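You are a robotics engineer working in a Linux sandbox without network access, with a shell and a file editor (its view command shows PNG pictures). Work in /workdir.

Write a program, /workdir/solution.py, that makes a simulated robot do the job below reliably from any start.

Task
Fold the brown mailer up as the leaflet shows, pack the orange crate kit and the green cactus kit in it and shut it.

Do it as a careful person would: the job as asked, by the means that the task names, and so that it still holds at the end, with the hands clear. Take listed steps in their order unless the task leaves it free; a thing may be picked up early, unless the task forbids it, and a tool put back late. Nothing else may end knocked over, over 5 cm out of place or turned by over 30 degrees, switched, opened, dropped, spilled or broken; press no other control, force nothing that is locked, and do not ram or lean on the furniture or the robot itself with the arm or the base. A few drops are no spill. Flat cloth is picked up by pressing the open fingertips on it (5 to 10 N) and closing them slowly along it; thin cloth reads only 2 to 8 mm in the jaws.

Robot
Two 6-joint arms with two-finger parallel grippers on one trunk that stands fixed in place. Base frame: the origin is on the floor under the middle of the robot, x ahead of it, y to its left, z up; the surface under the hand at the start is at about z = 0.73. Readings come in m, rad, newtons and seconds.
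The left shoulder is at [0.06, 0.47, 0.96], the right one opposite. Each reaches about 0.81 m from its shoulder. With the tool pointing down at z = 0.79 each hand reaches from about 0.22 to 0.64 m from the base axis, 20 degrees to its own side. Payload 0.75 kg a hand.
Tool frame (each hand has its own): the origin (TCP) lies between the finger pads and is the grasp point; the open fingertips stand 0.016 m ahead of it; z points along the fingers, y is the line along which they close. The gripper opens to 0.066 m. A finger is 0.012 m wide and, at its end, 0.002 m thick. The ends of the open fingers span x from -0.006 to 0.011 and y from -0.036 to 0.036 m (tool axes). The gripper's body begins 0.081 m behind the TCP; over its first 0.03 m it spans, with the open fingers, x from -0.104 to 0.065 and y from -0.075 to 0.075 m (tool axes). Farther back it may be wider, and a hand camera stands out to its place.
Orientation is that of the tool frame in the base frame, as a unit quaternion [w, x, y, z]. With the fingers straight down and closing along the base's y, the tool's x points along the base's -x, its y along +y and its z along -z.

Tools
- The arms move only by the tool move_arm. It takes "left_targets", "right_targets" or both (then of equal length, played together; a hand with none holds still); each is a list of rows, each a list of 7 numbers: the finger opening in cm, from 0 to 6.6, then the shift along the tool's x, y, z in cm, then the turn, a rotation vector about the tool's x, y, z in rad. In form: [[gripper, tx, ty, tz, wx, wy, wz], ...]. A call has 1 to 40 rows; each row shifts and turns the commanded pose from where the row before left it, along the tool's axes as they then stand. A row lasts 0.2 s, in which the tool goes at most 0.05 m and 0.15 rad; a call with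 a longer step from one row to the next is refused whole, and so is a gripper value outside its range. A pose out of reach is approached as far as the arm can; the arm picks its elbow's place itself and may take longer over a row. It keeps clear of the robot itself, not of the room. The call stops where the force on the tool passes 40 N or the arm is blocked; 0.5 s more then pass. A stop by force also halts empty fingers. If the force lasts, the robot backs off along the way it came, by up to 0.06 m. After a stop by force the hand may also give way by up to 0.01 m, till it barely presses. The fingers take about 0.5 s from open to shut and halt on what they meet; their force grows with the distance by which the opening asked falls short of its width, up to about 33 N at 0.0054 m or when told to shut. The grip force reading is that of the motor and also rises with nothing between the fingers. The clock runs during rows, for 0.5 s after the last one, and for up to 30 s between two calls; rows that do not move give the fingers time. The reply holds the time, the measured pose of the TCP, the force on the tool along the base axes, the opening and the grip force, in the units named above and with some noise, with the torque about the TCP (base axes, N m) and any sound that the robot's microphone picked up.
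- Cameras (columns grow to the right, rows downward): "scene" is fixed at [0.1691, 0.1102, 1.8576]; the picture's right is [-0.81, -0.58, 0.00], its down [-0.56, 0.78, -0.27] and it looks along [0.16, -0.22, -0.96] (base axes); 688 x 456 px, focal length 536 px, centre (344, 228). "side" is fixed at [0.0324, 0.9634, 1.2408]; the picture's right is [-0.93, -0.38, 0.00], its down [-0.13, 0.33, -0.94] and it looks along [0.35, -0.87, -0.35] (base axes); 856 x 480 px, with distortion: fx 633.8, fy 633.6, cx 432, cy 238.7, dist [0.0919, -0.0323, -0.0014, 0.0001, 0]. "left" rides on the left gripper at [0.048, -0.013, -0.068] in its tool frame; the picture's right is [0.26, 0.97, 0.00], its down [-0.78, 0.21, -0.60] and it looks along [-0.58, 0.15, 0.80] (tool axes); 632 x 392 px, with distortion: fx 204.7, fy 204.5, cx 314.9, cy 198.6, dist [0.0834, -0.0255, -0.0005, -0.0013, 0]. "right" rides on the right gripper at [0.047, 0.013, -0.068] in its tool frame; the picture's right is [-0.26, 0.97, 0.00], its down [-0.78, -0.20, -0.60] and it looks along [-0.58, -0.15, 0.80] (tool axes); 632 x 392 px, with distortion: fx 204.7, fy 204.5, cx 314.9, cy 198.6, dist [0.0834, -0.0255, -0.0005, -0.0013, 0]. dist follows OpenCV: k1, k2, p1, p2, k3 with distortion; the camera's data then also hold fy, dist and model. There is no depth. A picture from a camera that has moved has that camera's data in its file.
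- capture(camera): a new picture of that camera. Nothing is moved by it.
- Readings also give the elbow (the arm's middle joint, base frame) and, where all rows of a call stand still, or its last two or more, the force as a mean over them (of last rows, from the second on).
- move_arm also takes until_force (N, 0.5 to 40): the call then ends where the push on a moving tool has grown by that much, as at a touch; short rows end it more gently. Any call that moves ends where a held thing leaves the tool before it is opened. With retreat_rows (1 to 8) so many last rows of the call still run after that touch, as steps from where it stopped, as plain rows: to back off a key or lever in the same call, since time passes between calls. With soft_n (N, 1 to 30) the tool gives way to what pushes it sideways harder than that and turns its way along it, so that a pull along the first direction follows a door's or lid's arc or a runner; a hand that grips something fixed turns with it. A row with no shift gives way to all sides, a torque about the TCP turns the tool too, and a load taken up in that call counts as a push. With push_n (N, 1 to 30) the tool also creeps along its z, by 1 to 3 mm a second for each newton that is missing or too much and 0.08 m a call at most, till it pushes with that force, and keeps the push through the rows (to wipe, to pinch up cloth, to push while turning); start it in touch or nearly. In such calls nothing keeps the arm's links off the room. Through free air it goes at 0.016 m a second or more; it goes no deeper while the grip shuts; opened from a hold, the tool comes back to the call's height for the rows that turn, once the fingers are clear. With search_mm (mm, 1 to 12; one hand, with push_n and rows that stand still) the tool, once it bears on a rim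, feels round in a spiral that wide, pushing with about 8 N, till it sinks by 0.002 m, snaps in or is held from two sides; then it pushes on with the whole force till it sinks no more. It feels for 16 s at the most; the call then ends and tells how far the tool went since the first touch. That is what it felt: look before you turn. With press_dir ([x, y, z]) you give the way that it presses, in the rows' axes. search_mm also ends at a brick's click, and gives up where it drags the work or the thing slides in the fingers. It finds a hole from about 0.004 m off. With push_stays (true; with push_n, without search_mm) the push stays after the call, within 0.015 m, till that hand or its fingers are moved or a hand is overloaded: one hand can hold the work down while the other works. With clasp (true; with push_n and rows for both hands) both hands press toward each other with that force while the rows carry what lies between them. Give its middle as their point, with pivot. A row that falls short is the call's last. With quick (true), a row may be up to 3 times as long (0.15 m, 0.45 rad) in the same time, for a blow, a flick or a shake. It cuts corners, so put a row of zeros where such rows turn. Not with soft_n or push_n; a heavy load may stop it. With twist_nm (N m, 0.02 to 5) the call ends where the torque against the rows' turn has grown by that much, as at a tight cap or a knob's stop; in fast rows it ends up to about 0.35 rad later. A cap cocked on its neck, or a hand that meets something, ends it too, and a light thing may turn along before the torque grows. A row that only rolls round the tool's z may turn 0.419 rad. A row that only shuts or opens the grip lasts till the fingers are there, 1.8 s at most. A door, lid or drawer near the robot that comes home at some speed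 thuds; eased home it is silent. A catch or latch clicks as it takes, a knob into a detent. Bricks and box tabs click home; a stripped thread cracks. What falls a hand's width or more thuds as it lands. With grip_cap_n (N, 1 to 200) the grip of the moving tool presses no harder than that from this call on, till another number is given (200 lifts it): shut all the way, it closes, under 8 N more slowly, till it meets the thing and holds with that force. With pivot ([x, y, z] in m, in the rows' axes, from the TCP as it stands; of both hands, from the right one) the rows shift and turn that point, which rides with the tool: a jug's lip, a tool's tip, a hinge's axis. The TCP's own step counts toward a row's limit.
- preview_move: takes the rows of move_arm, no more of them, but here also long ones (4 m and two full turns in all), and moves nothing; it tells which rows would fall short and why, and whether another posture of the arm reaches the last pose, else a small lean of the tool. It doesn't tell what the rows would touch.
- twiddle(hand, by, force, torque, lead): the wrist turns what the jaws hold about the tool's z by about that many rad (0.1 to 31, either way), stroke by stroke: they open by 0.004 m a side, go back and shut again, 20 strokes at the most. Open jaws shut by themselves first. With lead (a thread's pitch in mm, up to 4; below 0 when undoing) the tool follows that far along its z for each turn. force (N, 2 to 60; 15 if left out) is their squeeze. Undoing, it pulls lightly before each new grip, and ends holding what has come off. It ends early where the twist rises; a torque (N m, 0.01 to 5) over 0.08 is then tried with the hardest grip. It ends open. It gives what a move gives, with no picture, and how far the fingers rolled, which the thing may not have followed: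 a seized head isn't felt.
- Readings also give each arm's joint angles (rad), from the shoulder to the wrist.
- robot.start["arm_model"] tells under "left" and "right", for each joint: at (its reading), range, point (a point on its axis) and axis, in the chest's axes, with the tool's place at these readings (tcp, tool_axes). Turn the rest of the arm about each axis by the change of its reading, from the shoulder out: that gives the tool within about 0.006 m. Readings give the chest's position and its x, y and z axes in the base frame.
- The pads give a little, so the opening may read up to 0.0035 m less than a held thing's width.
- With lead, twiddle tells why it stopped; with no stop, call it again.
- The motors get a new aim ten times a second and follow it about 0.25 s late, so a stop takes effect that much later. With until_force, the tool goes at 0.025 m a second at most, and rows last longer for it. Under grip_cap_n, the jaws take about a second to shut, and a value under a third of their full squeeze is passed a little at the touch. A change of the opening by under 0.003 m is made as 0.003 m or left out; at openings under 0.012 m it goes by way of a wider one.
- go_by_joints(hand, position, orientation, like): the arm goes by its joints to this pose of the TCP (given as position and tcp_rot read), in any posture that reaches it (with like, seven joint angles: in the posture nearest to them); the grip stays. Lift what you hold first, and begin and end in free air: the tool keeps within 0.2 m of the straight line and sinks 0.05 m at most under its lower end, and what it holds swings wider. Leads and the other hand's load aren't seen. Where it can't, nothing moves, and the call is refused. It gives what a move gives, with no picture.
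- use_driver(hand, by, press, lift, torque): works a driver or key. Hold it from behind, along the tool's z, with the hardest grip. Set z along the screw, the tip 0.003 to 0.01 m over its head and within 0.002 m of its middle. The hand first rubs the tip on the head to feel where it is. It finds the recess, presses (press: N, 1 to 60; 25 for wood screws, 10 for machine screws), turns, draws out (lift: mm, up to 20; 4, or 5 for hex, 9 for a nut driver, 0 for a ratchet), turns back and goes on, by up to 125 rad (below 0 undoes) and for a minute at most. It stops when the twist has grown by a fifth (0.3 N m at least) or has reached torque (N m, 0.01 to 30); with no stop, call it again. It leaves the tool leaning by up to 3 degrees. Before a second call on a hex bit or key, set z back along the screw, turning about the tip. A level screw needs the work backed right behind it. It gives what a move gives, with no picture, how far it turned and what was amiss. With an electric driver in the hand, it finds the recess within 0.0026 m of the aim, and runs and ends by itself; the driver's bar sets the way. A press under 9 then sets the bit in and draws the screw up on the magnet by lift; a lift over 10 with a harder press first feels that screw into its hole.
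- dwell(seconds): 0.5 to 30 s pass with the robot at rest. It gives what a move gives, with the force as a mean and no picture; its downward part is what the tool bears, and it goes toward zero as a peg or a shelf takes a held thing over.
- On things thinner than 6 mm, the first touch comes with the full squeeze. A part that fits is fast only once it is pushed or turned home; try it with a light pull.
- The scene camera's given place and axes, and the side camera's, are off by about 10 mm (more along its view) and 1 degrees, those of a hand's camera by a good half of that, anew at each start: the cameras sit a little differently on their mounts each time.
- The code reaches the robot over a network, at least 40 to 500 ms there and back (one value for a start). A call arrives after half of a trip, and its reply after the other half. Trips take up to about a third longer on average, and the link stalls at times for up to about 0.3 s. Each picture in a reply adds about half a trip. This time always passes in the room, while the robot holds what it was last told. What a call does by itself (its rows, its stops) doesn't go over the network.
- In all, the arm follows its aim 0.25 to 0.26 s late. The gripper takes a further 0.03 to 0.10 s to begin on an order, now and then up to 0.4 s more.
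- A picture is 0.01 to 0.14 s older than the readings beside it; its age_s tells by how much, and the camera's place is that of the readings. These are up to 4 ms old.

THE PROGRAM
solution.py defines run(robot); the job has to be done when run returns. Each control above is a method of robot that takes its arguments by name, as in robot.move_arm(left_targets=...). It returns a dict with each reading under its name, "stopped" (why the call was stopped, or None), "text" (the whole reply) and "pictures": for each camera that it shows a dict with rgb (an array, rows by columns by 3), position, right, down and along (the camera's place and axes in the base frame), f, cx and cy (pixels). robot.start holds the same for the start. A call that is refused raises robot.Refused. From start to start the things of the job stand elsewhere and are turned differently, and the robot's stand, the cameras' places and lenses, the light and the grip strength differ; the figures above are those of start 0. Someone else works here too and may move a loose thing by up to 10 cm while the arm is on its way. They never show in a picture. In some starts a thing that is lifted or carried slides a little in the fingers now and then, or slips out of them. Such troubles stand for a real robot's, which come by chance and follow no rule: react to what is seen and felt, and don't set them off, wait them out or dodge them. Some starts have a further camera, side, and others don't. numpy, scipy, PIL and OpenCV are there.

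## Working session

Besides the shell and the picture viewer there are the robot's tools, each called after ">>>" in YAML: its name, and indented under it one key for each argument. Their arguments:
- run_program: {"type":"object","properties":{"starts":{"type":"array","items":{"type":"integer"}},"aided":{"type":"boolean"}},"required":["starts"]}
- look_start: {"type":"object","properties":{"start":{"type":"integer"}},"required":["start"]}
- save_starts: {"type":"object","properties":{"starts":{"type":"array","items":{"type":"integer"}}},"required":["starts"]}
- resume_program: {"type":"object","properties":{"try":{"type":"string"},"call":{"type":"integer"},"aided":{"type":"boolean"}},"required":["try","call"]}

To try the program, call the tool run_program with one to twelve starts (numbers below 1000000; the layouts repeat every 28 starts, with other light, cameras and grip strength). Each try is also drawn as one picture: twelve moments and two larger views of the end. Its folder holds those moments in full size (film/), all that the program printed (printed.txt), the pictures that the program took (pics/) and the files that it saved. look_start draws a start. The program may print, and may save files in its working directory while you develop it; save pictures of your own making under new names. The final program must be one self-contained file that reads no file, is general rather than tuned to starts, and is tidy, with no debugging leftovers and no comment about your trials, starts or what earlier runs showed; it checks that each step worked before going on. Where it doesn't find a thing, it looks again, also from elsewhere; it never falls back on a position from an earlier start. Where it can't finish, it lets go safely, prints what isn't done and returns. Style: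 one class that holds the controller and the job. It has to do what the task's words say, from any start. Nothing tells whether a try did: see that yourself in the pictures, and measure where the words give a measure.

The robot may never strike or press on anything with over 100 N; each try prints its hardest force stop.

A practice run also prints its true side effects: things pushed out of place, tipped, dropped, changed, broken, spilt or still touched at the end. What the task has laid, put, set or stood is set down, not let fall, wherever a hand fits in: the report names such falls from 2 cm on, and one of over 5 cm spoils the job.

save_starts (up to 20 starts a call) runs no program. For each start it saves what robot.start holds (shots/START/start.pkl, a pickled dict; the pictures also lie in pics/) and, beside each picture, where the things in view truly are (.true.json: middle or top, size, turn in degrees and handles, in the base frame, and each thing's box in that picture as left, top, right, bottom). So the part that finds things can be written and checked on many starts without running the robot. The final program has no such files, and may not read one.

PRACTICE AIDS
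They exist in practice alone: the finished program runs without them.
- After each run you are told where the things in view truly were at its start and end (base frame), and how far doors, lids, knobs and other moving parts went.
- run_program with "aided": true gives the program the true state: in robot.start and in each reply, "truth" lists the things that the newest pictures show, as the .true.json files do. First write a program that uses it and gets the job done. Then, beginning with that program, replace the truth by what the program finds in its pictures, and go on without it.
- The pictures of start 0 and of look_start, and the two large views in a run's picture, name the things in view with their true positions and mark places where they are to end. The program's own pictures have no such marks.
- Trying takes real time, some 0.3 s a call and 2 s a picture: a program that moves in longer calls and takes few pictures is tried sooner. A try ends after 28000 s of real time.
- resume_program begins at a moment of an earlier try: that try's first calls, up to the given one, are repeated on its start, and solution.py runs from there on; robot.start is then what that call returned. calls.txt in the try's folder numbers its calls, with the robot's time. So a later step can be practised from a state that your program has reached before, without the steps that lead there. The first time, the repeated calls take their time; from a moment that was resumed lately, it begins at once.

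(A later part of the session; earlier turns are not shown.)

```bash
cd /workdir; ls; ls dev src; wc -l src/*.py dev/*.py | tail -60; cat solution.py
```

```text
dev
pics
runs
shots
solution.py
src
start0
tmp
dev:
D
K
L
__pycache__
build.py
core.py
dbg.py
exp1.py
exp10.py
exp11.py
exp12.py
exp13.py
exp14.py
exp15.py
exp16.py
exp17.py
exp18.py
exp19.py
exp2.py
exp20.py
exp21.py
exp22.py
exp23.py
exp24.py
exp25.py
exp26.py
exp27.py
exp28.py
exp29.py
exp3.py
exp30.py
exp4.py
exp5.py
exp6.py
exp7.py
exp8.py
exp9.py
flat.py
geo.py
kin.py
lib.py
mock.py
tile.py

src:
a_base.py
b_mailer.py
c_vision.py
l_init.py
m_motion.py
n_seeing.py
o_hands.py
   109 src/a_base.py
    98 src/b_mailer.py
   129 src/c_vision.py
     8 src/l_init.py
   115 src/m_motion.py
   109 src/n_seeing.py
    88 src/o_hands.py
    13 dev/build.py
   664 dev/core.py
    71 dev/dbg.py
    59 dev/exp1.py
    21 dev/exp10.py
    32 dev/exp11.py
    27 dev/exp12.py
    25 dev/exp13.py
    27 dev/exp14.py
    56 dev/exp15.py
    29 dev/exp16.py
    38 dev/exp17.py
    78 dev/exp18.py
    22 dev/exp19.py
    52 dev/exp2.py
    46 dev/exp20.py
    10 dev/exp21.py
    38 dev/exp22.py
    23 dev/exp23.py
    21 dev/exp24.py
    13 dev/exp25.py
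    14 dev/exp26.py
    23 dev/exp27.py
    26 dev/exp28.py
    12 dev/exp29.py
    63 dev/exp3.py
    13 dev/exp30.py
    77 dev/exp4.py
   117 dev/exp5.py
   151 dev/exp6.py
    58 dev/exp7.py
    44 dev/exp8.py
    48 dev/exp9.py
    71 dev/flat.py
   137 dev/geo.py
    16 dev/kin.py
   143 dev/lib.py
    10 dev/mock.py
    18 dev/tile.py
  3062 total
import sys; sys.path.insert(0,'/workdir/dev')
from dbg import *
import exp29 as X
def run(robot):
    d=Dev(robot)
    try: d.load('060_start49','packed'); d.ncall=302; d.heard=''; X.wings(d); X.tuck(d,'right'); X.press(d,'right')
    except RuntimeError: pass
    finally: d.save()
```

```bash
cd /workdir; cat src/a_base.py src/b_mailer.py
```

```text
import re

import cv2
import numpy as np
from scipy.spatial.transform import Rotation

inv = np.linalg.inv
norm = np.linalg.norm
rad = np.radians

HANDS = ("left", "right")
SIDE = {"left": -1, "right": 1}      # which end of the mailer a hand works at
TABLE = 0.73

# The arm: link lengths, and how its soft joints give and stick.
UPPER_ARM, FOREARM, HAND, UPPER_ARM_BEND = 0.3058, 0.3, 0.1998, 0.1974
FINGERTIP = np.array([0.003, 0.0, 0.0163])                      # from the TCP
GIVE = 1 / np.array([43.0, 265.0, 227.0, 78.0, 37.0, 10.4])     # rad per N m
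STICK = np.array([5.5, 11.0, 9.0, 0.0, 4.0, 0.0]) / 1000        # rad
OPEN = 0.066


def rot(vector):
    return cv2.Rodrigues(np.array(vector, float))[0]


def rotvec(matrix):
    return Rotation.from_matrix(matrix).as_rotvec()


def turn(axis, degrees):
    """Rotation about x, y or z (axis 0, 1 or 2)."""
    return rot(np.eye(3)[axis] * rad(degrees))


def facing(azimuth, slope, roll):
    """A tool that points toward an azimuth and down by a slope. At roll 0 its camera is underneath."""
    return turn(2, azimuth) @ turn(1, 90 + slope) @ turn(2, roll)


def pose(position=(0, 0, 0), rotation=np.eye(3)):
    result = np.eye(4)
    result[:3, :3], result[:3, 3] = rotation, position
    return result


def nudge(six):
    return pose(six[:3], rot(six[3:]))


def apply(frame, points):
    return np.asarray(points) @ frame[:3, :3].T + frame[:3, 3]


def shifted(frame, by):
    return pose(frame[:3, 3] + by, frame[:3, :3])


def between(a, b, share):
    swing = rotvec(a[:3, :3].T @ b[:3, :3])
    return pose(a[:3, 3] + share * (b - a)[:3, 3], a[:3, :3] @ rot(share * swing))


def apart(a, b):
    """Distance and angle between two poses."""
    return norm((b - a)[:3, 3]), norm(rotvec(a[:3, :3].T @ b[:3, :3]))


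def unit(vector):
    return np.asarray(vector, float) / norm(vector)


def mm(*values):
    return np.array(values, float) / 1000


def wrap(angle):
    return (angle + np.pi) % (2 * np.pi) - np.pi


def forward(q):
    """Pose of the fingertips' middle, from the shoulder, and its position Jacobian."""
    waist = rot([0, 0, q[0]])
    elbow = waist @ rot([0, q[1] + UPPER_ARM_BEND, 0]) @ [0, 0, UPPER_ARM]
    fore = waist @ rot([0, q[1] + q[2], 0])
    wrist = elbow + fore[:, 2] * FOREARM
    rolled = fore @ rot([0, 0, q[3]])
    tool = rolled @ rot([0, q[4], 0]) @ rot([0, 0, q[5]])
    tip = wrist + tool @ (FINGERTIP + [0, 0, HAND])
    axes = [waist[:, 2], waist[:, 1], waist[:, 1], fore[:, 2], rolled[:, 1], tool[:, 2]]
    levers = tip - np.array([np.zeros(3), np.zeros(3), elbow, wrist, wrist, wrist])
    return pose(tip, tool), np.cross(axes, levers).T


def inverse(tip, near=None):
    """Joint angles that give this fingertip pose: the wrist bent forward, or as near to `near` as can be."""
    tool = tip[:3, :3]
    wrist = tip[:3, 3] - tool @ (FINGERTIP + [0, 0, HAND])
    cosine = (wrist @ wrist - UPPER_ARM ** 2 - FOREARM ** 2) / (2 * UPPER_ARM * FOREARM)
    bend = np.arccos(np.clip(cosine, -1, 1))
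    lean = np.arctan2(norm(wrist[:2]), wrist[2]) - np.arctan2(
        FOREARM * np.sin(bend), UPPER_ARM + FOREARM * np.cos(bend))
    waist = np.arctan2(wrist[1], wrist[0])
    m = (rot([0, 0, waist]) @ rot([0, lean + bend, 0])).T @ tool
    angles = np.array([np.arctan2(m[1, 2], m[0, 2]), np.arccos(np.clip(m[2, 2], -1, 1)),
                       np.arctan2(m[2, 1], -m[2, 0])])
    flipped = wrap(angles * [1, -1, 1] + [np.pi, 0, np.pi])
    best = angles if near is None else min(angles, flipped, key=lambda a: np.abs(a - near[3:]).sum())
    return np.r_[waist, lean - UPPER_ARM_BEND, bend + UPPER_ARM_BEND, best]
# The mailer's own frame lies under the middle of its floor: x to the right, y to the lid.
# A panel: the panel it hangs on, a point and the axis of its crease, its outline in the flat blank (mm).
def mirrored(half):
    return half + [(-x, y) for x, y in half[::-1]]


def make_panels():
    panels = {
        "floor": (None, (0, 0), (0, 0), mirrored([(88, -56.5), (88, 56.5)])),
        "front": ("floor", (0, -56.5), (-1, 0),
                  mirrored([(3, -109.5), (8, -112), (11, -120), (85, -120), (85, -56.5)])),
        "back": ("floor", (0, 56.5), (1, 0), mirrored([(85, 56.5), (85, 119.5)])),
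        "lid": ("back", (0, 119.5), (1, 0), mirrored([(76.5, 119.5), (76.5, 229.5)])),
        "tuck": ("lid", (0, 229.5), (1, 0),
                 mirrored([(73, 229.5), (73, 264), (71, 274), (66, 280), (60, 284), (51, 286)])),
    }
    ear = [(85, 59.5), (134, 59.5), (138, 64), (138, 101), (113, 115), (85, 117)]
    wing = [(76.5, 122), (90, 124), (100, 130), (112, 142), (122, 154), (132, 169), (132, 203), (76.5, 222)]
    for hand, side in SIDE.items():
        for name, parent, outline in (
                ("outer", "floor", [(88, -57), (151, -57), (151, 57), (88, 57)]),
                ("top", hand + " outer", [(151, -53.5), (158, -53.5), (158, 53.5), (151, 53.5)]),
                ("inner", hand + " top", [(158, -53.5), (220, -50.5), (220, 50.5), (158, 53.5)]),
                ("front ear", "front", [(x, -y) for x, y in ear]),
                ("back ear", "back", ear),
                ("wing", "lid", wing)):
            panels[f"{hand} {name}"] = (parent, (side * outline[0][0], 0), (0, -side),
                                        [(side * x, y) for x, y in outline])
    return panels


PANELS = make_panels()
CARD = 0.003


def own(hand, name):
    """A panel's full name: of a pair, the one on this hand's side."""
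    return name if name in PANELS else f"{hand} {name}"


def panel_frames(fold):
    """For each panel, the map from the flat blank to where the crease angles (degrees) put it."""
    frames = {}
    for name, (parent, point, axis, _) in PANELS.items():
        crease = mm(*point, 1.5)
        swing = pose(crease, rot(np.r_[axis, 0] * rad(fold.get(name, 0)))) @ pose(-crease)
        frames[name] = frames[parent] @ swing if parent else np.eye(4)
    return frames


def folded(name, point, fold):
    """Where a point of a panel (mm, in the flat blank) goes with these crease angles."""
    return apply(panel_frames(fold)[name], np.divide(point, 1000)) * 1000


def corners(name, height=CARD):
    outline = np.array(PANELS[name][3]) / 1000
    return np.c_[outline, np.full(len(outline), height)]


# The flat blank as it looks from above, on a grid.
CELL = 0.0015
GRID = np.dstack(np.meshgrid(np.arange(-170, 171) * CELL, np.arange(-100, 214) * CELL, CARD))


def painted(outlines):
    """Share of each grid cell that these outlines (mm) cover."""
    fine = 4
    image = np.zeros((GRID.shape[0] * fine, GRID.shape[1] * fine), np.uint8)
    for outline in outlines:
        cells = (np.array(outline) / 1000 - GRID[0, 0, :2]) / CELL
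        cv2.fillPoly(image, [np.round((cells * fine + (fine - 1) / 2) * 16).astype(np.int32)], 255, shift=4)
    return cv2.resize(image, GRID.shape[1::-1], interpolation=cv2.INTER_AREA).astype(np.float32) / 255


def blur(image, sigma):
    return cv2.GaussianBlur(image, (0, 0), sigma)


def make_template():
    """Pinkness and brightness of the blank: card is pinker than wood, creases and slots are dark."""
    def bar(x0, x1, y0, y1):
        return [(x0, y0), (x1, y0), (x1, y1), (x0, y1)]

    creases = [bar(-half, half, y - 2, y + 2) for half, y in ((88, -56.5), (88, 56.5), (77, 119.5), (73, 229.5))]
    slots, slits = [], []
    for s in (-1, 1):
        creases += [bar(s * x - 2, s * x + 2, y0, y1) for x, y0, y1 in (
            (88, -57, 57), (151, -55, 55), (158, -54, 54), (85, 59, 118), (85, -118, -59), (76.5, 122, 222))]
        for t in (-1, 1):
            slots.append(bar(s * 78.7, s * 83.3, t * 18, t * 42))
            slits.append(bar(s * 86, s * 135, t * 57.3, t * 59.2))
    card = painted([panel[3] for panel in PANELS.values()] + slits)
    crease = blur(painted(creases), 1)
    return card + 0.5 * crease, -0.12 * crease - 0.5 * painted(slots + slits)


TEMPLATE = make_template()
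```

```bash
cd /workdir; cat src/c_vision.py src/l_init.py src/m_motion.py src/n_seeing.py src/o_hands.py
```

```text
# What the pictures have to tell: each arm's joint offsets, stand and camera mount,
# the fixed cameras' mounts, and the mailer's x, y and yaw. With their spread at the start.
PART = {"left": slice(0, 18), "right": slice(18, 36), "scene": slice(36, 42), "side": slice(42, 48),
        "mailer": slice(48, 51)}
ARM_SPREAD = [12, 6, 6, 40, 35, 40, 5, 5, 3, 4, 4, 1, 3.5, 3.5, 6, 7, 8, 5]
SPREAD = np.array(2 * ARM_SPREAD + 2 * [10, 10, 20, 15, 15, 15] + [1, 1, 1]) / 1000


def given_pose(picture):
    u, _, v = np.linalg.svd(np.array([picture["right"], picture["down"], picture["along"]]).T)
    return pose(picture["position"], u @ v)


def pixels(picture, points):
    """Where points, given in the camera's frame, show in its picture."""
    depth = np.maximum(points[..., 2], 1e-4)
    x, y = points[..., 0] / depth, points[..., 1] / depth
    if "dist" in picture:
        k1, k2, p1, p2, k3 = picture["dist"]
        r = np.minimum(x * x + y * y, 3.6)
        scale = 1 + r * (k1 + r * (k2 + r * k3))
        x, y = x * scale + 2 * p1 * x * y + p2 * (r + 2 * x * x), y * scale + p1 * (r + 2 * y * y) + 2 * p2 * x * y
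    return np.stack([picture["cx"] - 0.5 + picture["f"] * x,
                     picture["cy"] - 0.5 + picture.get("fy", picture["f"]) * y], -1)


def sample(image, at):
    return cv2.remap(image, at.astype(np.float32), None, cv2.INTER_LINEAR, borderValue=0)


def features(rgb):
    """Pinkness, log brightness, and whether a pixel has the colour of card or wood."""
    red, green, blue = cv2.split(np.log(blur(rgb.astype(np.float32), 0.7) + 4))
    pink = red - green - 0.42 * (green - blue)
    warm = blur(red - blue, 1.5)
    brown = ((warm > 0.13) & (warm < 0.8) & (np.abs(blur(pink, 1.5)) < 0.12)).astype(np.uint8)
    square = np.ones((5, 5), np.uint8)
    brown = cv2.erode(cv2.morphologyEx(brown, cv2.MORPH_CLOSE, square), square)
    return np.dstack([pink, green, brown.astype(np.float32)])


def band(image, valid, sigma):
    """Detail of about this size, from the valid cells only."""
    fine, coarse = (blur(image * valid, s) / (blur(valid, s) + 1e-3) for s in (sigma, 3.5 * sigma))
    return fine - coarse


def search_blank(picture, seen, camera, yaws, centre, reach):
    """Best match of the flat blank on the table within reach of a place: its score, x, y and yaw."""
    step, half = 2 * CELL, 100
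    span = np.arange(-half - int(reach / step), half + int(reach / step) + 1) * step
    table = np.dstack(np.meshgrid(centre[0] + span, centre[1] + span, TABLE + CARD))
    points = apply(inv(camera), table)
    top = sample(seen, pixels(picture, points))
    valid = ((top[..., 2] > 0.99) & (points[..., 2] > 0.02)).astype(np.float32)
    layers = []
    for channel, sigma, floor in ((0, 1.5, 0.003), (1, 1.0, 0.01)):
        detail = band(top[..., channel], valid, sigma) * valid
        layers.append(detail / np.sqrt(blur(detail ** 2, 8) / (blur(valid, 8) + 1e-3) + floor ** 2))
    models = [band(t, np.ones_like(t), s) for t, s in zip(TEMPLATE, (3, 2))]
    models[1] = np.clip(models[1], -0.04, 0.04)
    local = np.dstack(np.meshgrid(*2 * [np.arange(-half, half + 1) * step]))
    best = (-np.inf,)
    for yaw in yaws:
        cells = ((local @ rot([0, 0, yaw])[:2, :2] - GRID[0, 0, :2]) / CELL).astype(np.float32)
        score = 0
        for layer, model in zip(layers, models):
            turned = sample(model, cells)
            score = score + cv2.matchTemplate(layer, turned / norm(turned), cv2.TM_CCORR)
        _, peak, _, (column, row) = cv2.minMaxLoc(score)
        best = max(best, (peak, centre[0] + span[column + half], centre[1] + span[row + half], yaw))
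    return best


def fit_blank(picture, seen, start, spread, usable, scales):
    """Aligns the template with a picture, from the blank's pose `start` in the camera's frame.

    Returns the small move (in the blank's frame) that fits best, how well the picture tells it,
    and how alike the two then are.
    """
    prior, move = inv(spread), np.zeros(6)
    for sigma in scales:
        blank = start @ nudge(move)
        points = apply(blank, GRID)
        top = sample(seen, pixels(picture, points))
        valid = ((top[..., 2] > 0.99) & (points[..., 2] > 0.02) & usable).astype(np.float32)
        eye = inv(blank)[:3, 3]
        rays = GRID - eye
        distance = norm(rays, axis=-1)
        coarseness = distance / picture["f"] * np.sqrt(distance / max(eye[2], 0.01)) / CELL
        weight = valid * blur(valid, sigma) ** 2 / (1 + (coarseness / sigma) ** 2)
        information, pull, likeness = np.zeros((6, 6)), np.zeros(6), 0
        for channel, least_gain, least_slope in ((0, 0.012, 0.016), (1, 0.5, 0.0016)):
            found, model = band(top[..., channel], valid, sigma), band(TEMPLATE[channel], valid, sigma)
            dy, dx = np.gradient(model, CELL)
            edge = (weight > 0.02) & (np.hypot(dx, dy) > least_slope / sigma / CELL)
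            if edge.sum() < 50:
                continue
            w, found, model, ray = weight[edge], found[edge], model[edge], rays[edge]
            gain = max(w @ (found * model) / (w @ model ** 2), least_gain)
            likeness += w @ (found * model) / np.sqrt((w @ model ** 2) * (w @ found ** 2)) / 2
            slope = gain * np.c_[dx[edge], dy[edge], -(dx[edge] * ray[:, 0] + dy[edge] * ray[:, 1]) / ray[:, 2]]
            jacobian = np.c_[slope, np.cross(GRID[edge], slope)]
            miss = found - gain * model
            noise = 2.25 * (w @ miss ** 2) / w.sum()
            w = w / (noise + miss ** 2) / (8 * sigma ** 2)
            information += jacobian.T @ (jacobian * w[:, None])
            pull -= jacobian.T @ (w * miss)
        move += np.linalg.solve(information + prior, pull - prior @ move)
    return move, information, likeness


TIP_CORNERS = np.array([[x, y * OPEN / 2, 0] for y in (-1, 1) for x in (-0.0048, 0.0048)])


def find_tip_corners(picture, bright, tips):
    """Pixels of the open fingertips' corners; `tips` is their expected pose in the camera's frame."""
    found, zoom, half = [], 4, 45
    for corner in TIP_CORNERS:
        at = pixels(picture, apply(tips, corner * [0, 1, 1] + mm((0, 0, 0), (1, 0, 0), (0, 0, 1))))
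        span = np.arange(-half * zoom, half * zoom) / zoom
        window = np.dstack(np.meshgrid(at[0, 0] + span, at[0, 1] + span)).astype(np.float32)
        patch = sample(bright, window)
        dark = (patch < np.mean(np.percentile(patch, [8, 75]))).astype(np.uint8)
        _, labels, sizes, _ = cv2.connectedComponentsWithStats(dark)
        finger = window[labels == 1 + np.argmax(sizes[1:, cv2.CC_STAT_AREA])]
        across, along = ((finger - at[0]) @ inv(at[1:] - at[0])).T
        found.append(finger[np.argmax(along + 0.6 * np.sign(corner[0]) * across)])
    return np.array(found)
class Init:
    def __init__(self, robot):
        self.robot = robot
        self.heard = ""
        self.state = np.zeros(len(SPREAD))
        self.spread = np.diag(SPREAD ** 2)
        self.fold = {}
        self.setup_arms()
class Motion:
    def setup_arms(self):
        self.readings = self.robot.start
        model = self.readings["arm_model"]
        self.shoulder = {h: pose(np.add(self.readings["chest position"], model[h]["point"][1])) for h in HANDS}
        self.joints = {}
        self.trail = {h: np.array([STICK, -STICK]) for h in HANDS}    # behind the aim, either way
        self.way = {h: np.zeros(6) for h in HANDS}
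        self.note(self.readings)
        self.aim = {h: self.read_tcp(h) for h in HANDS}
        self.goal = {h: (self.tip(h), OPEN, np.zeros(3)) for h in HANDS}
        self.planned = dict(self.joints)

    def note(self, reply):
        self.readings = reply
        for h in HANDS:
            self.joints[h] = inverse(inv(self.shoulder[h]) @ self.read_tcp(h) @ pose(FINGERTIP),
                                     np.delete(reply[h + "_joint angles"], 2))

    def read_tcp(self, hand):
        w, x, y, z = self.readings[hand + "_tcp_rot"]
        return pose(self.readings[hand + "_position"], Rotation.from_quat([x, y, z, w]).as_matrix())

    def tip(self, hand, joints=None, state=None):
        """Where the fingertips' middle truly is."""
        offset, stand, _ = (self.state if state is None else state)[PART[hand]].reshape(3, 6)
        return self.shoulder[hand] @ nudge(stand) @ forward((self.joints[hand] if joints is None else joints) + offset)[0]

    def sampled(self, hand, keys, speed, spin):
        """The way through the key frames (pose, opening, force), cut into rows."""
        rows, last = [], self.goal[hand]
        for key in keys:
            key = key if isinstance(key, tuple) else (key,)
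            frame = key[0]
            gap = key[1] if len(key) > 1 and key[1] is not None else last[1]
            force = np.array(key[2], float) if len(key) > 2 else np.zeros(3)
            distance, angle = apart(last[0], frame)
            count = int(np.ceil(max(distance / speed / 0.2, angle / spin / 0.2, norm(force - last[2]) / 8, 0.5)))
            for share in np.arange(1, count + 1) / count:
                rows.append((between(last[0], frame, share), last[1] + share * (gap - last[1]),
                             last[2] + share * (force - last[2])))
            last = (frame, gap, force)
        return rows

    def aims(self, hand, rows):
        """What to command so that the soft, sticking joints follow these rows."""
        shoulder, q, way = self.shoulder[hand], self.planned[hand], self.way[hand]
        offset, stand, _ = self.state[PART[hand]].reshape(3, 6)
        for frame, gap, force in rows:
            wanted = inverse(inv(shoulder @ nudge(stand)) @ frame, q + offset) - offset
            load = GIVE * (forward(wanted)[1].T @ force)
            way = np.clip(way + wrap(wanted - q) / 0.002, -1, 1)
            q = wanted
            up, down = self.trail[hand]
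            trail = (up + down) / 2 + way * (up - down) / 2
            yield shoulder @ forward(q + load + trail)[0] @ pose(-FINGERTIP), gap, q, way

    def move(self, speed=0.2, spin=0.65, rest=0, free=False, grip=None, **paths):
        """Plays the hands' paths together. Returns whether they were played in full."""
        rows = {h: self.sampled(h, p if isinstance(p, list) else [p], speed, spin) for h, p in paths.items()}
        count = max(map(len, rows.values())) + rest
        plans = {h: list(self.aims(h, r + r[-1:] * (count - len(r)))) for h, r in rows.items()}
        still = {h: (self.aim[h], self.goal[h][1]) for h in HANDS}
        for h in plans:
            self.goal[h], self.planned[h], self.way[h] = rows[h][-1], *plans[h][-1][2:]
        whole = self.play([still | {h: plans[h][i][:2] for h in plans} for i in range(count)], list(plans), grip)
        if not whole:
            for h in HANDS if self.readings["stopped"] else plans:
                self.aim[h], self.planned[h] = self.read_tcp(h), self.joints[h]
                self.goal[h] = (self.tip(h), self.goal[h][1], np.zeros(3))
        elif free:
            for h in plans:
                _, _, q, way = plans[h][-1]
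                error = np.clip(wrap(q - self.joints[h]), -0.01, 0.01) * (STICK > 0)
                self.trail[h] += 0.35 * error * np.array([way > 0.9, way < -0.9])
        return whole

    def play(self, stations, hands, grip):
        """Commands these poses and openings in turn. Card that slides out from between the jaws is no reason to stop."""
        options = {} if grip is None else {"grip_cap_n": grip}
        while stations:
            table, leads_to = {h: [] for h in hands}, []
            for i, station in enumerate(stations):
                sizes = [apart(self.aim[h], station[h][0]) for h in hands]
                parts = int(np.ceil(max(max(d / 0.049, a / 0.148, 0.5) for d, a in sizes)))
                if len(leads_to) + parts > 40:
                    break
                leads_to += [i] * parts
                for h in hands:
                    start, (end, gap) = self.aim[h], station[h]
                    for share in np.arange(1, parts + 1) / parts:
                        here = between(start, end, share)
                        step = inv(self.aim[h]) @ here
                        table[h].append([min(max(gap * 100, 0), 6.6), *step[:3, 3] * 100, *rotvec(step[:3, :3])])
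                        self.aim[h] = here
            reply = self.robot.move_arm(**{h + "_targets": t for h, t in table.items()}, **options)
            self.note(reply)
            self.heard += reply["text"]
            slid = re.search(r"row (\d+).*left the tool", reply["stopped"] or "")
            if slid:
                self.aim = {h: self.read_tcp(h) for h in HANDS}
                stations, hands, options = stations[leads_to[min(int(slid[1]), len(leads_to)) - 1]:], HANDS, {}
            elif reply["stopped"] or "short" in reply["text"] or "out of reach" in reply["text"]:
                return False
            else:
                stations = stations[leads_to[-1] + 1:]
        return True

    def grip(self, hand, gap, cap=200):
        """Works the jaws alone and waits for them. Returns their opening."""
        self.goal[hand] = (self.goal[hand][0], gap, self.goal[hand][2])
        still = [[gap * 100, 0, 0, 0, 0, 0, 0]]
        self.note(self.robot.move_arm(**{hand + "_targets": still * 2}, grip_cap_n=cap))
        self.heard += self.readings["text"]
        return self.readings[hand + "_finger_gap"]
class Seeing:
    def capture(self, camera):
        """A picture, with what is needed to place its camera."""
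        picture = dict(self.robot.capture(camera=camera)["pictures"][camera], camera=camera)
        picture["given"] = given_pose(picture)
        if camera in HANDS:
            picture["joints"] = self.joints[camera]
            picture["given"] = inv(self.read_tcp(camera) @ pose(FINGERTIP)) @ picture["given"]
        picture["seen"] = features(picture["rgb"])
        return picture

    def camera_pose(self, picture, state=None):
        state = self.state if state is None else state
        camera = picture["camera"]
        if camera in HANDS:
            return self.tip(camera, picture["joints"], state) @ nudge(state[PART[camera]][12:]) @ picture["given"]
        return picture["given"] @ nudge(state[PART[camera]])

    def mailer(self, state=None):
        x, y, yaw = (self.state if state is None else state)[PART["mailer"]]
        return pose([x, y, TABLE], rot([0, 0, yaw]))

    def derivative(self, function, *parts):
        base = function(self.state)
        jacobian = np.zeros((len(base), len(self.state)))
        for part in parts:
            for i in range(PART[part].start, PART[part].stop):
                jacobian[:, i] = (function(self.state + 1e-5 * np.eye(len(self.state))[i]) - base) / 1e-5
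        return jacobian

    def correct(self, jacobian, miss, noise):
        """A Kalman step."""
        gain = self.spread @ jacobian.T @ inv(jacobian @ self.spread @ jacobian.T + noise)
        self.state = self.state + gain @ miss
        self.spread = self.spread - gain @ jacobian @ self.spread
        self.spread = (self.spread + self.spread.T) / 2

    def doubt(self, shift, degrees):
        """The mailer may have moved by about so much."""
        part = PART["mailer"]
        self.spread[part, part] += np.diag([shift, shift, rad(degrees)]) ** 2

    def find_blank(self, picture, anywhere):
        """Searches a picture for the flat blank and, if it shows, takes it to be there."""
        x, y, yaw = self.state[PART["mailer"]]
        if anywhere:
            yaws, centre, reach = rad(np.arange(-180, 180, 3)), (0.4, -0.05), 0.4
        else:
            yaws, centre, reach = yaw + rad(np.arange(-9, 10, 1.5)), (x, y), 0.07
        return search_blank(picture, picture["seen"], self.camera_pose(picture), yaws, centre, reach)

    def measure_flat(self, picture, guess=None):
        """Learns from the panels that lie flat in a picture. Returns how well they matched."""
        def blank(state):
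            return inv(self.camera_pose(picture, state)) @ self.mailer(state)

        def deviation(state):
            change = inv(expected) @ blank(state)
            return np.r_[change[:3, 3], rotvec(change[:3, :3])]

        expected = blank(self.state)
        jacobian = self.derivative(deviation, picture["camera"], "mailer")
        floor = np.diag(mm(0.4, 0.4, 0.4, 1.5, 1.5, 1.5) ** 2)
        spread = jacobian @ self.spread @ jacobian.T + floor
        start = np.zeros(6)
        if guess is not None:
            start = deviation(np.r_[self.state[:-3], guess])
        seen, usable = self.flat_only(picture, expected)
        rough = np.sqrt(spread[0, 0] + spread[1, 1]) > 0.003
        scales = (6, 6, 4, 4, 3, 3, 2, 2, 1.4, 1, 1) if rough else (3, 2, 2, 1.4, 1, 1)
        move, information, likeness = fit_blank(picture, seen, expected @ nudge(start), spread, usable, scales)
        if likeness > 0.3:
            noise = inv(information + 1e-3 * inv(spread))
            change = nudge(start) @ nudge(move)
            miss = np.r_[change[:3, 3], rotvec(change[:3, :3])] + noise @ inv(spread) @ move
            self.correct(jacobian, miss, noise + floor)
        return likeness

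    def flat_only(self, picture, blank):
        """The picture without the raised panels, and the part of the template that still holds."""
        frames = panel_frames(self.fold)
        raised = [name for name, frame in frames.items() if not np.allclose(frame, np.eye(4))]
        seen = picture["seen"].copy()
        hidden = np.zeros(seen.shape[:2], np.uint8)
        for name in raised:
            outline = corners(name)
            outline = np.vstack([np.linspace(a, b, 6) for a, b in zip(outline, np.roll(outline, -1, 0))])
            at = pixels(picture, apply(blank @ frames[name], outline))
            cv2.fillPoly(hidden, [np.clip(at, -3000, 3000).astype(np.int32)], 1)
        margin = 15 if picture["camera"] in HANDS else 7
        seen[..., 2] *= 1 - cv2.dilate(hidden, np.ones((margin, margin), np.uint8))
        return seen, cv2.dilate(painted([PANELS[name][3] for name in raised]), np.ones((7, 7))) == 0

    def measure_fingers(self, pictures):
        """Learns the camera's mount from where the open fingertips show in its pictures."""
        picture, hand = pictures[0], pictures[0]["camera"]

        def tips(state):
            return inv(nudge(state[PART[hand]][12:]) @ picture["given"])

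        def expected(state):
            return pixels(picture, apply(tips(state), TIP_CORNERS)).ravel()

        bright = np.max([p["rgb"][..., 0] for p in pictures], 0).astype(np.float32)
        miss = find_tip_corners(picture, bright, tips(self.state)).ravel() - expected(self.state)
        jacobian, noise = self.derivative(expected, hand), 0.8 ** 2 * np.eye(8)
        if miss @ inv(jacobian @ self.spread @ jacobian.T + noise) @ miss < 60:
            self.correct(jacobian, miss, noise)
        return miss
class Hands:
    def spot(self, hand, point, azimuth=180, slope=90, roll=90):
        """A fingertip pose in the mailer's frame (mm, degrees), given for the right hand, mirrored for the left."""
        mirror = np.diag([SIDE[hand], 1, 1])
        return self.mailer() @ pose(mirror @ mm(*point), mirror @ facing(azimuth, slope, roll) @ np.diag([1, SIDE[hand], 1]))

    def toward(self, hand, vector):
        """A direction in the mailer's frame, given for the right hand, in base axes."""
        return self.mailer()[:3, :3] @ np.multiply(vector, [SIDE[hand], 1, 1])

    def route(self, hand, frames):
        """These poses, with more between them so that the wrist's joints turn evenly and it never passes straight."""
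        back = inv(self.shoulder[hand])
        last = self.goal[hand][0]
        q = inverse(back @ last, self.planned[hand])
        for frame in frames:
            end = inverse(back @ frame)
            count = int(np.abs(end - q)[3:].max() / 0.4) + 1
            for share in np.arange(1, count) / count:
                here, joints = back @ between(last, frame, share), q + share * (end - q)
                for _ in range(6):
                    here[:3, :3] = between(here, forward(joints)[0], 0.6)[:3, :3]
                    joints[:3] = inverse(here)[:3]
                yield self.shoulder[hand] @ pose(here[:3, 3], forward(joints)[0][:3, :3])
            yield frame
            last, q = frame, end

    def fly(self, gap=None, **goals):
        """A move through free air."""
        paths = {h: [(frame, gap) for frame in self.route(h, g if isinstance(g, list) else [g])]
                 for h, g in goals.items()}
        return self.move(speed=0.24, spin=0.72, free=True, **paths)

    def hold(self, hand, frame, force=16):
        """Presses the shut fingers on the card."""
        self.fly(gap=0, **{hand: shifted(frame, mm(0, 0, 25))})
        return self.move(speed=0.06, **{hand: [frame, (frame, 0, [0, 0, -force])]})

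    def lift(self, *hands, by=60):
        """Takes the force off, then rises."""
        return self.move(speed=0.15, **{h: [self.goal[h][0], shifted(self.goal[h][0], mm(0, 0, by))] for h in hands})

    def drag(self, hand, by):
        """Slides the mailer under the hand that holds it."""
        frame, gap, force = self.goal[hand]
        start, end = self.tip(hand), shifted(frame, by)
        pull = force - 0.4 * force[2] * unit(by)
        self.move(speed=0.1, **{hand: [(frame, gap, pull), (end, gap, pull), (end, gap, force)]})
        self.state[PART["mailer"]][:2] += (self.tip(hand) - start)[:2, 3]
        self.doubt(0.004, 2)

    def on(self, hand, name, point, change):
        """Where a point of a panel (mm, in the flat blank) goes if some creases change; all as for the right hand."""
        mirror = np.array([SIDE[hand], 1, 1])
        fold = self.fold | {own(hand, key): angle for key, angle in change.items()}
        return folded(own(hand, name), point * mirror, fold) * mirror

    def swinger(self, hand, name, place, roll, slope=79, pitch=0):
        """Makes key frames that put the outer pad's tip under a panel, at a radius and angle about its crease."""
        _, point, axis, _ = PANELS[own("right", name)]
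        out = np.array([-axis[1], axis[0], 0])
        crease = np.r_[point + place * np.abs(axis), 0]
        azimuth = np.degrees(np.arctan2(-out[1], -out[0]))

        def key(radius, angle, height=0.0, push=0.0, gap=OPEN):
            root, tip = self.on(hand, name, crease + np.outer([0, radius], out), {name: angle})
            frame = self.spot(hand, tip + [0, 0, height], azimuth, slope, roll) @ pose(rotation=turn(1, pitch))
            across = frame[:3, 1] * np.sign(frame[2, 1])
            return shifted(frame, across * gap / 2), gap, self.toward(hand, push * unit(root - tip))
        return key

    def pry(self, hand, holder, key, reach, degrees, squeeze=9):
        """Lifts a flat panel by its edge: the pad stands on the table, presses on the edge and swings up with it."""
        self.fly(gap=OPEN, **{hand: key(reach + 6, 0, 25)[0]})
        self.move(speed=0.04, **{hand: [key(reach + 6, 0, -2.5), key(reach + 1, 0, -2.5)]})
        frame, gap, force = self.goal[holder]

        def braced(*keys):
            return {hand: list(keys), holder: [(frame, gap, force - 0.8 * k[2] * [1, 1, 0]) for k in keys]}

        self.move(**braced(*[key(reach, 0, -2, push) for push in np.linspace(0, squeeze, 4)[1:]]))
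        self.probe("pressed")
        self.move(**braced(*[key(reach, angle, 0, squeeze) for angle in np.linspace(5, degrees, int(degrees / 6))]))
        self.probe("pried")
        self.move(**braced(key(reach, degrees), key(reach + 10, degrees, 4), key(reach + 20, degrees, 8)))

    def probe(self, tag):
        pass
```

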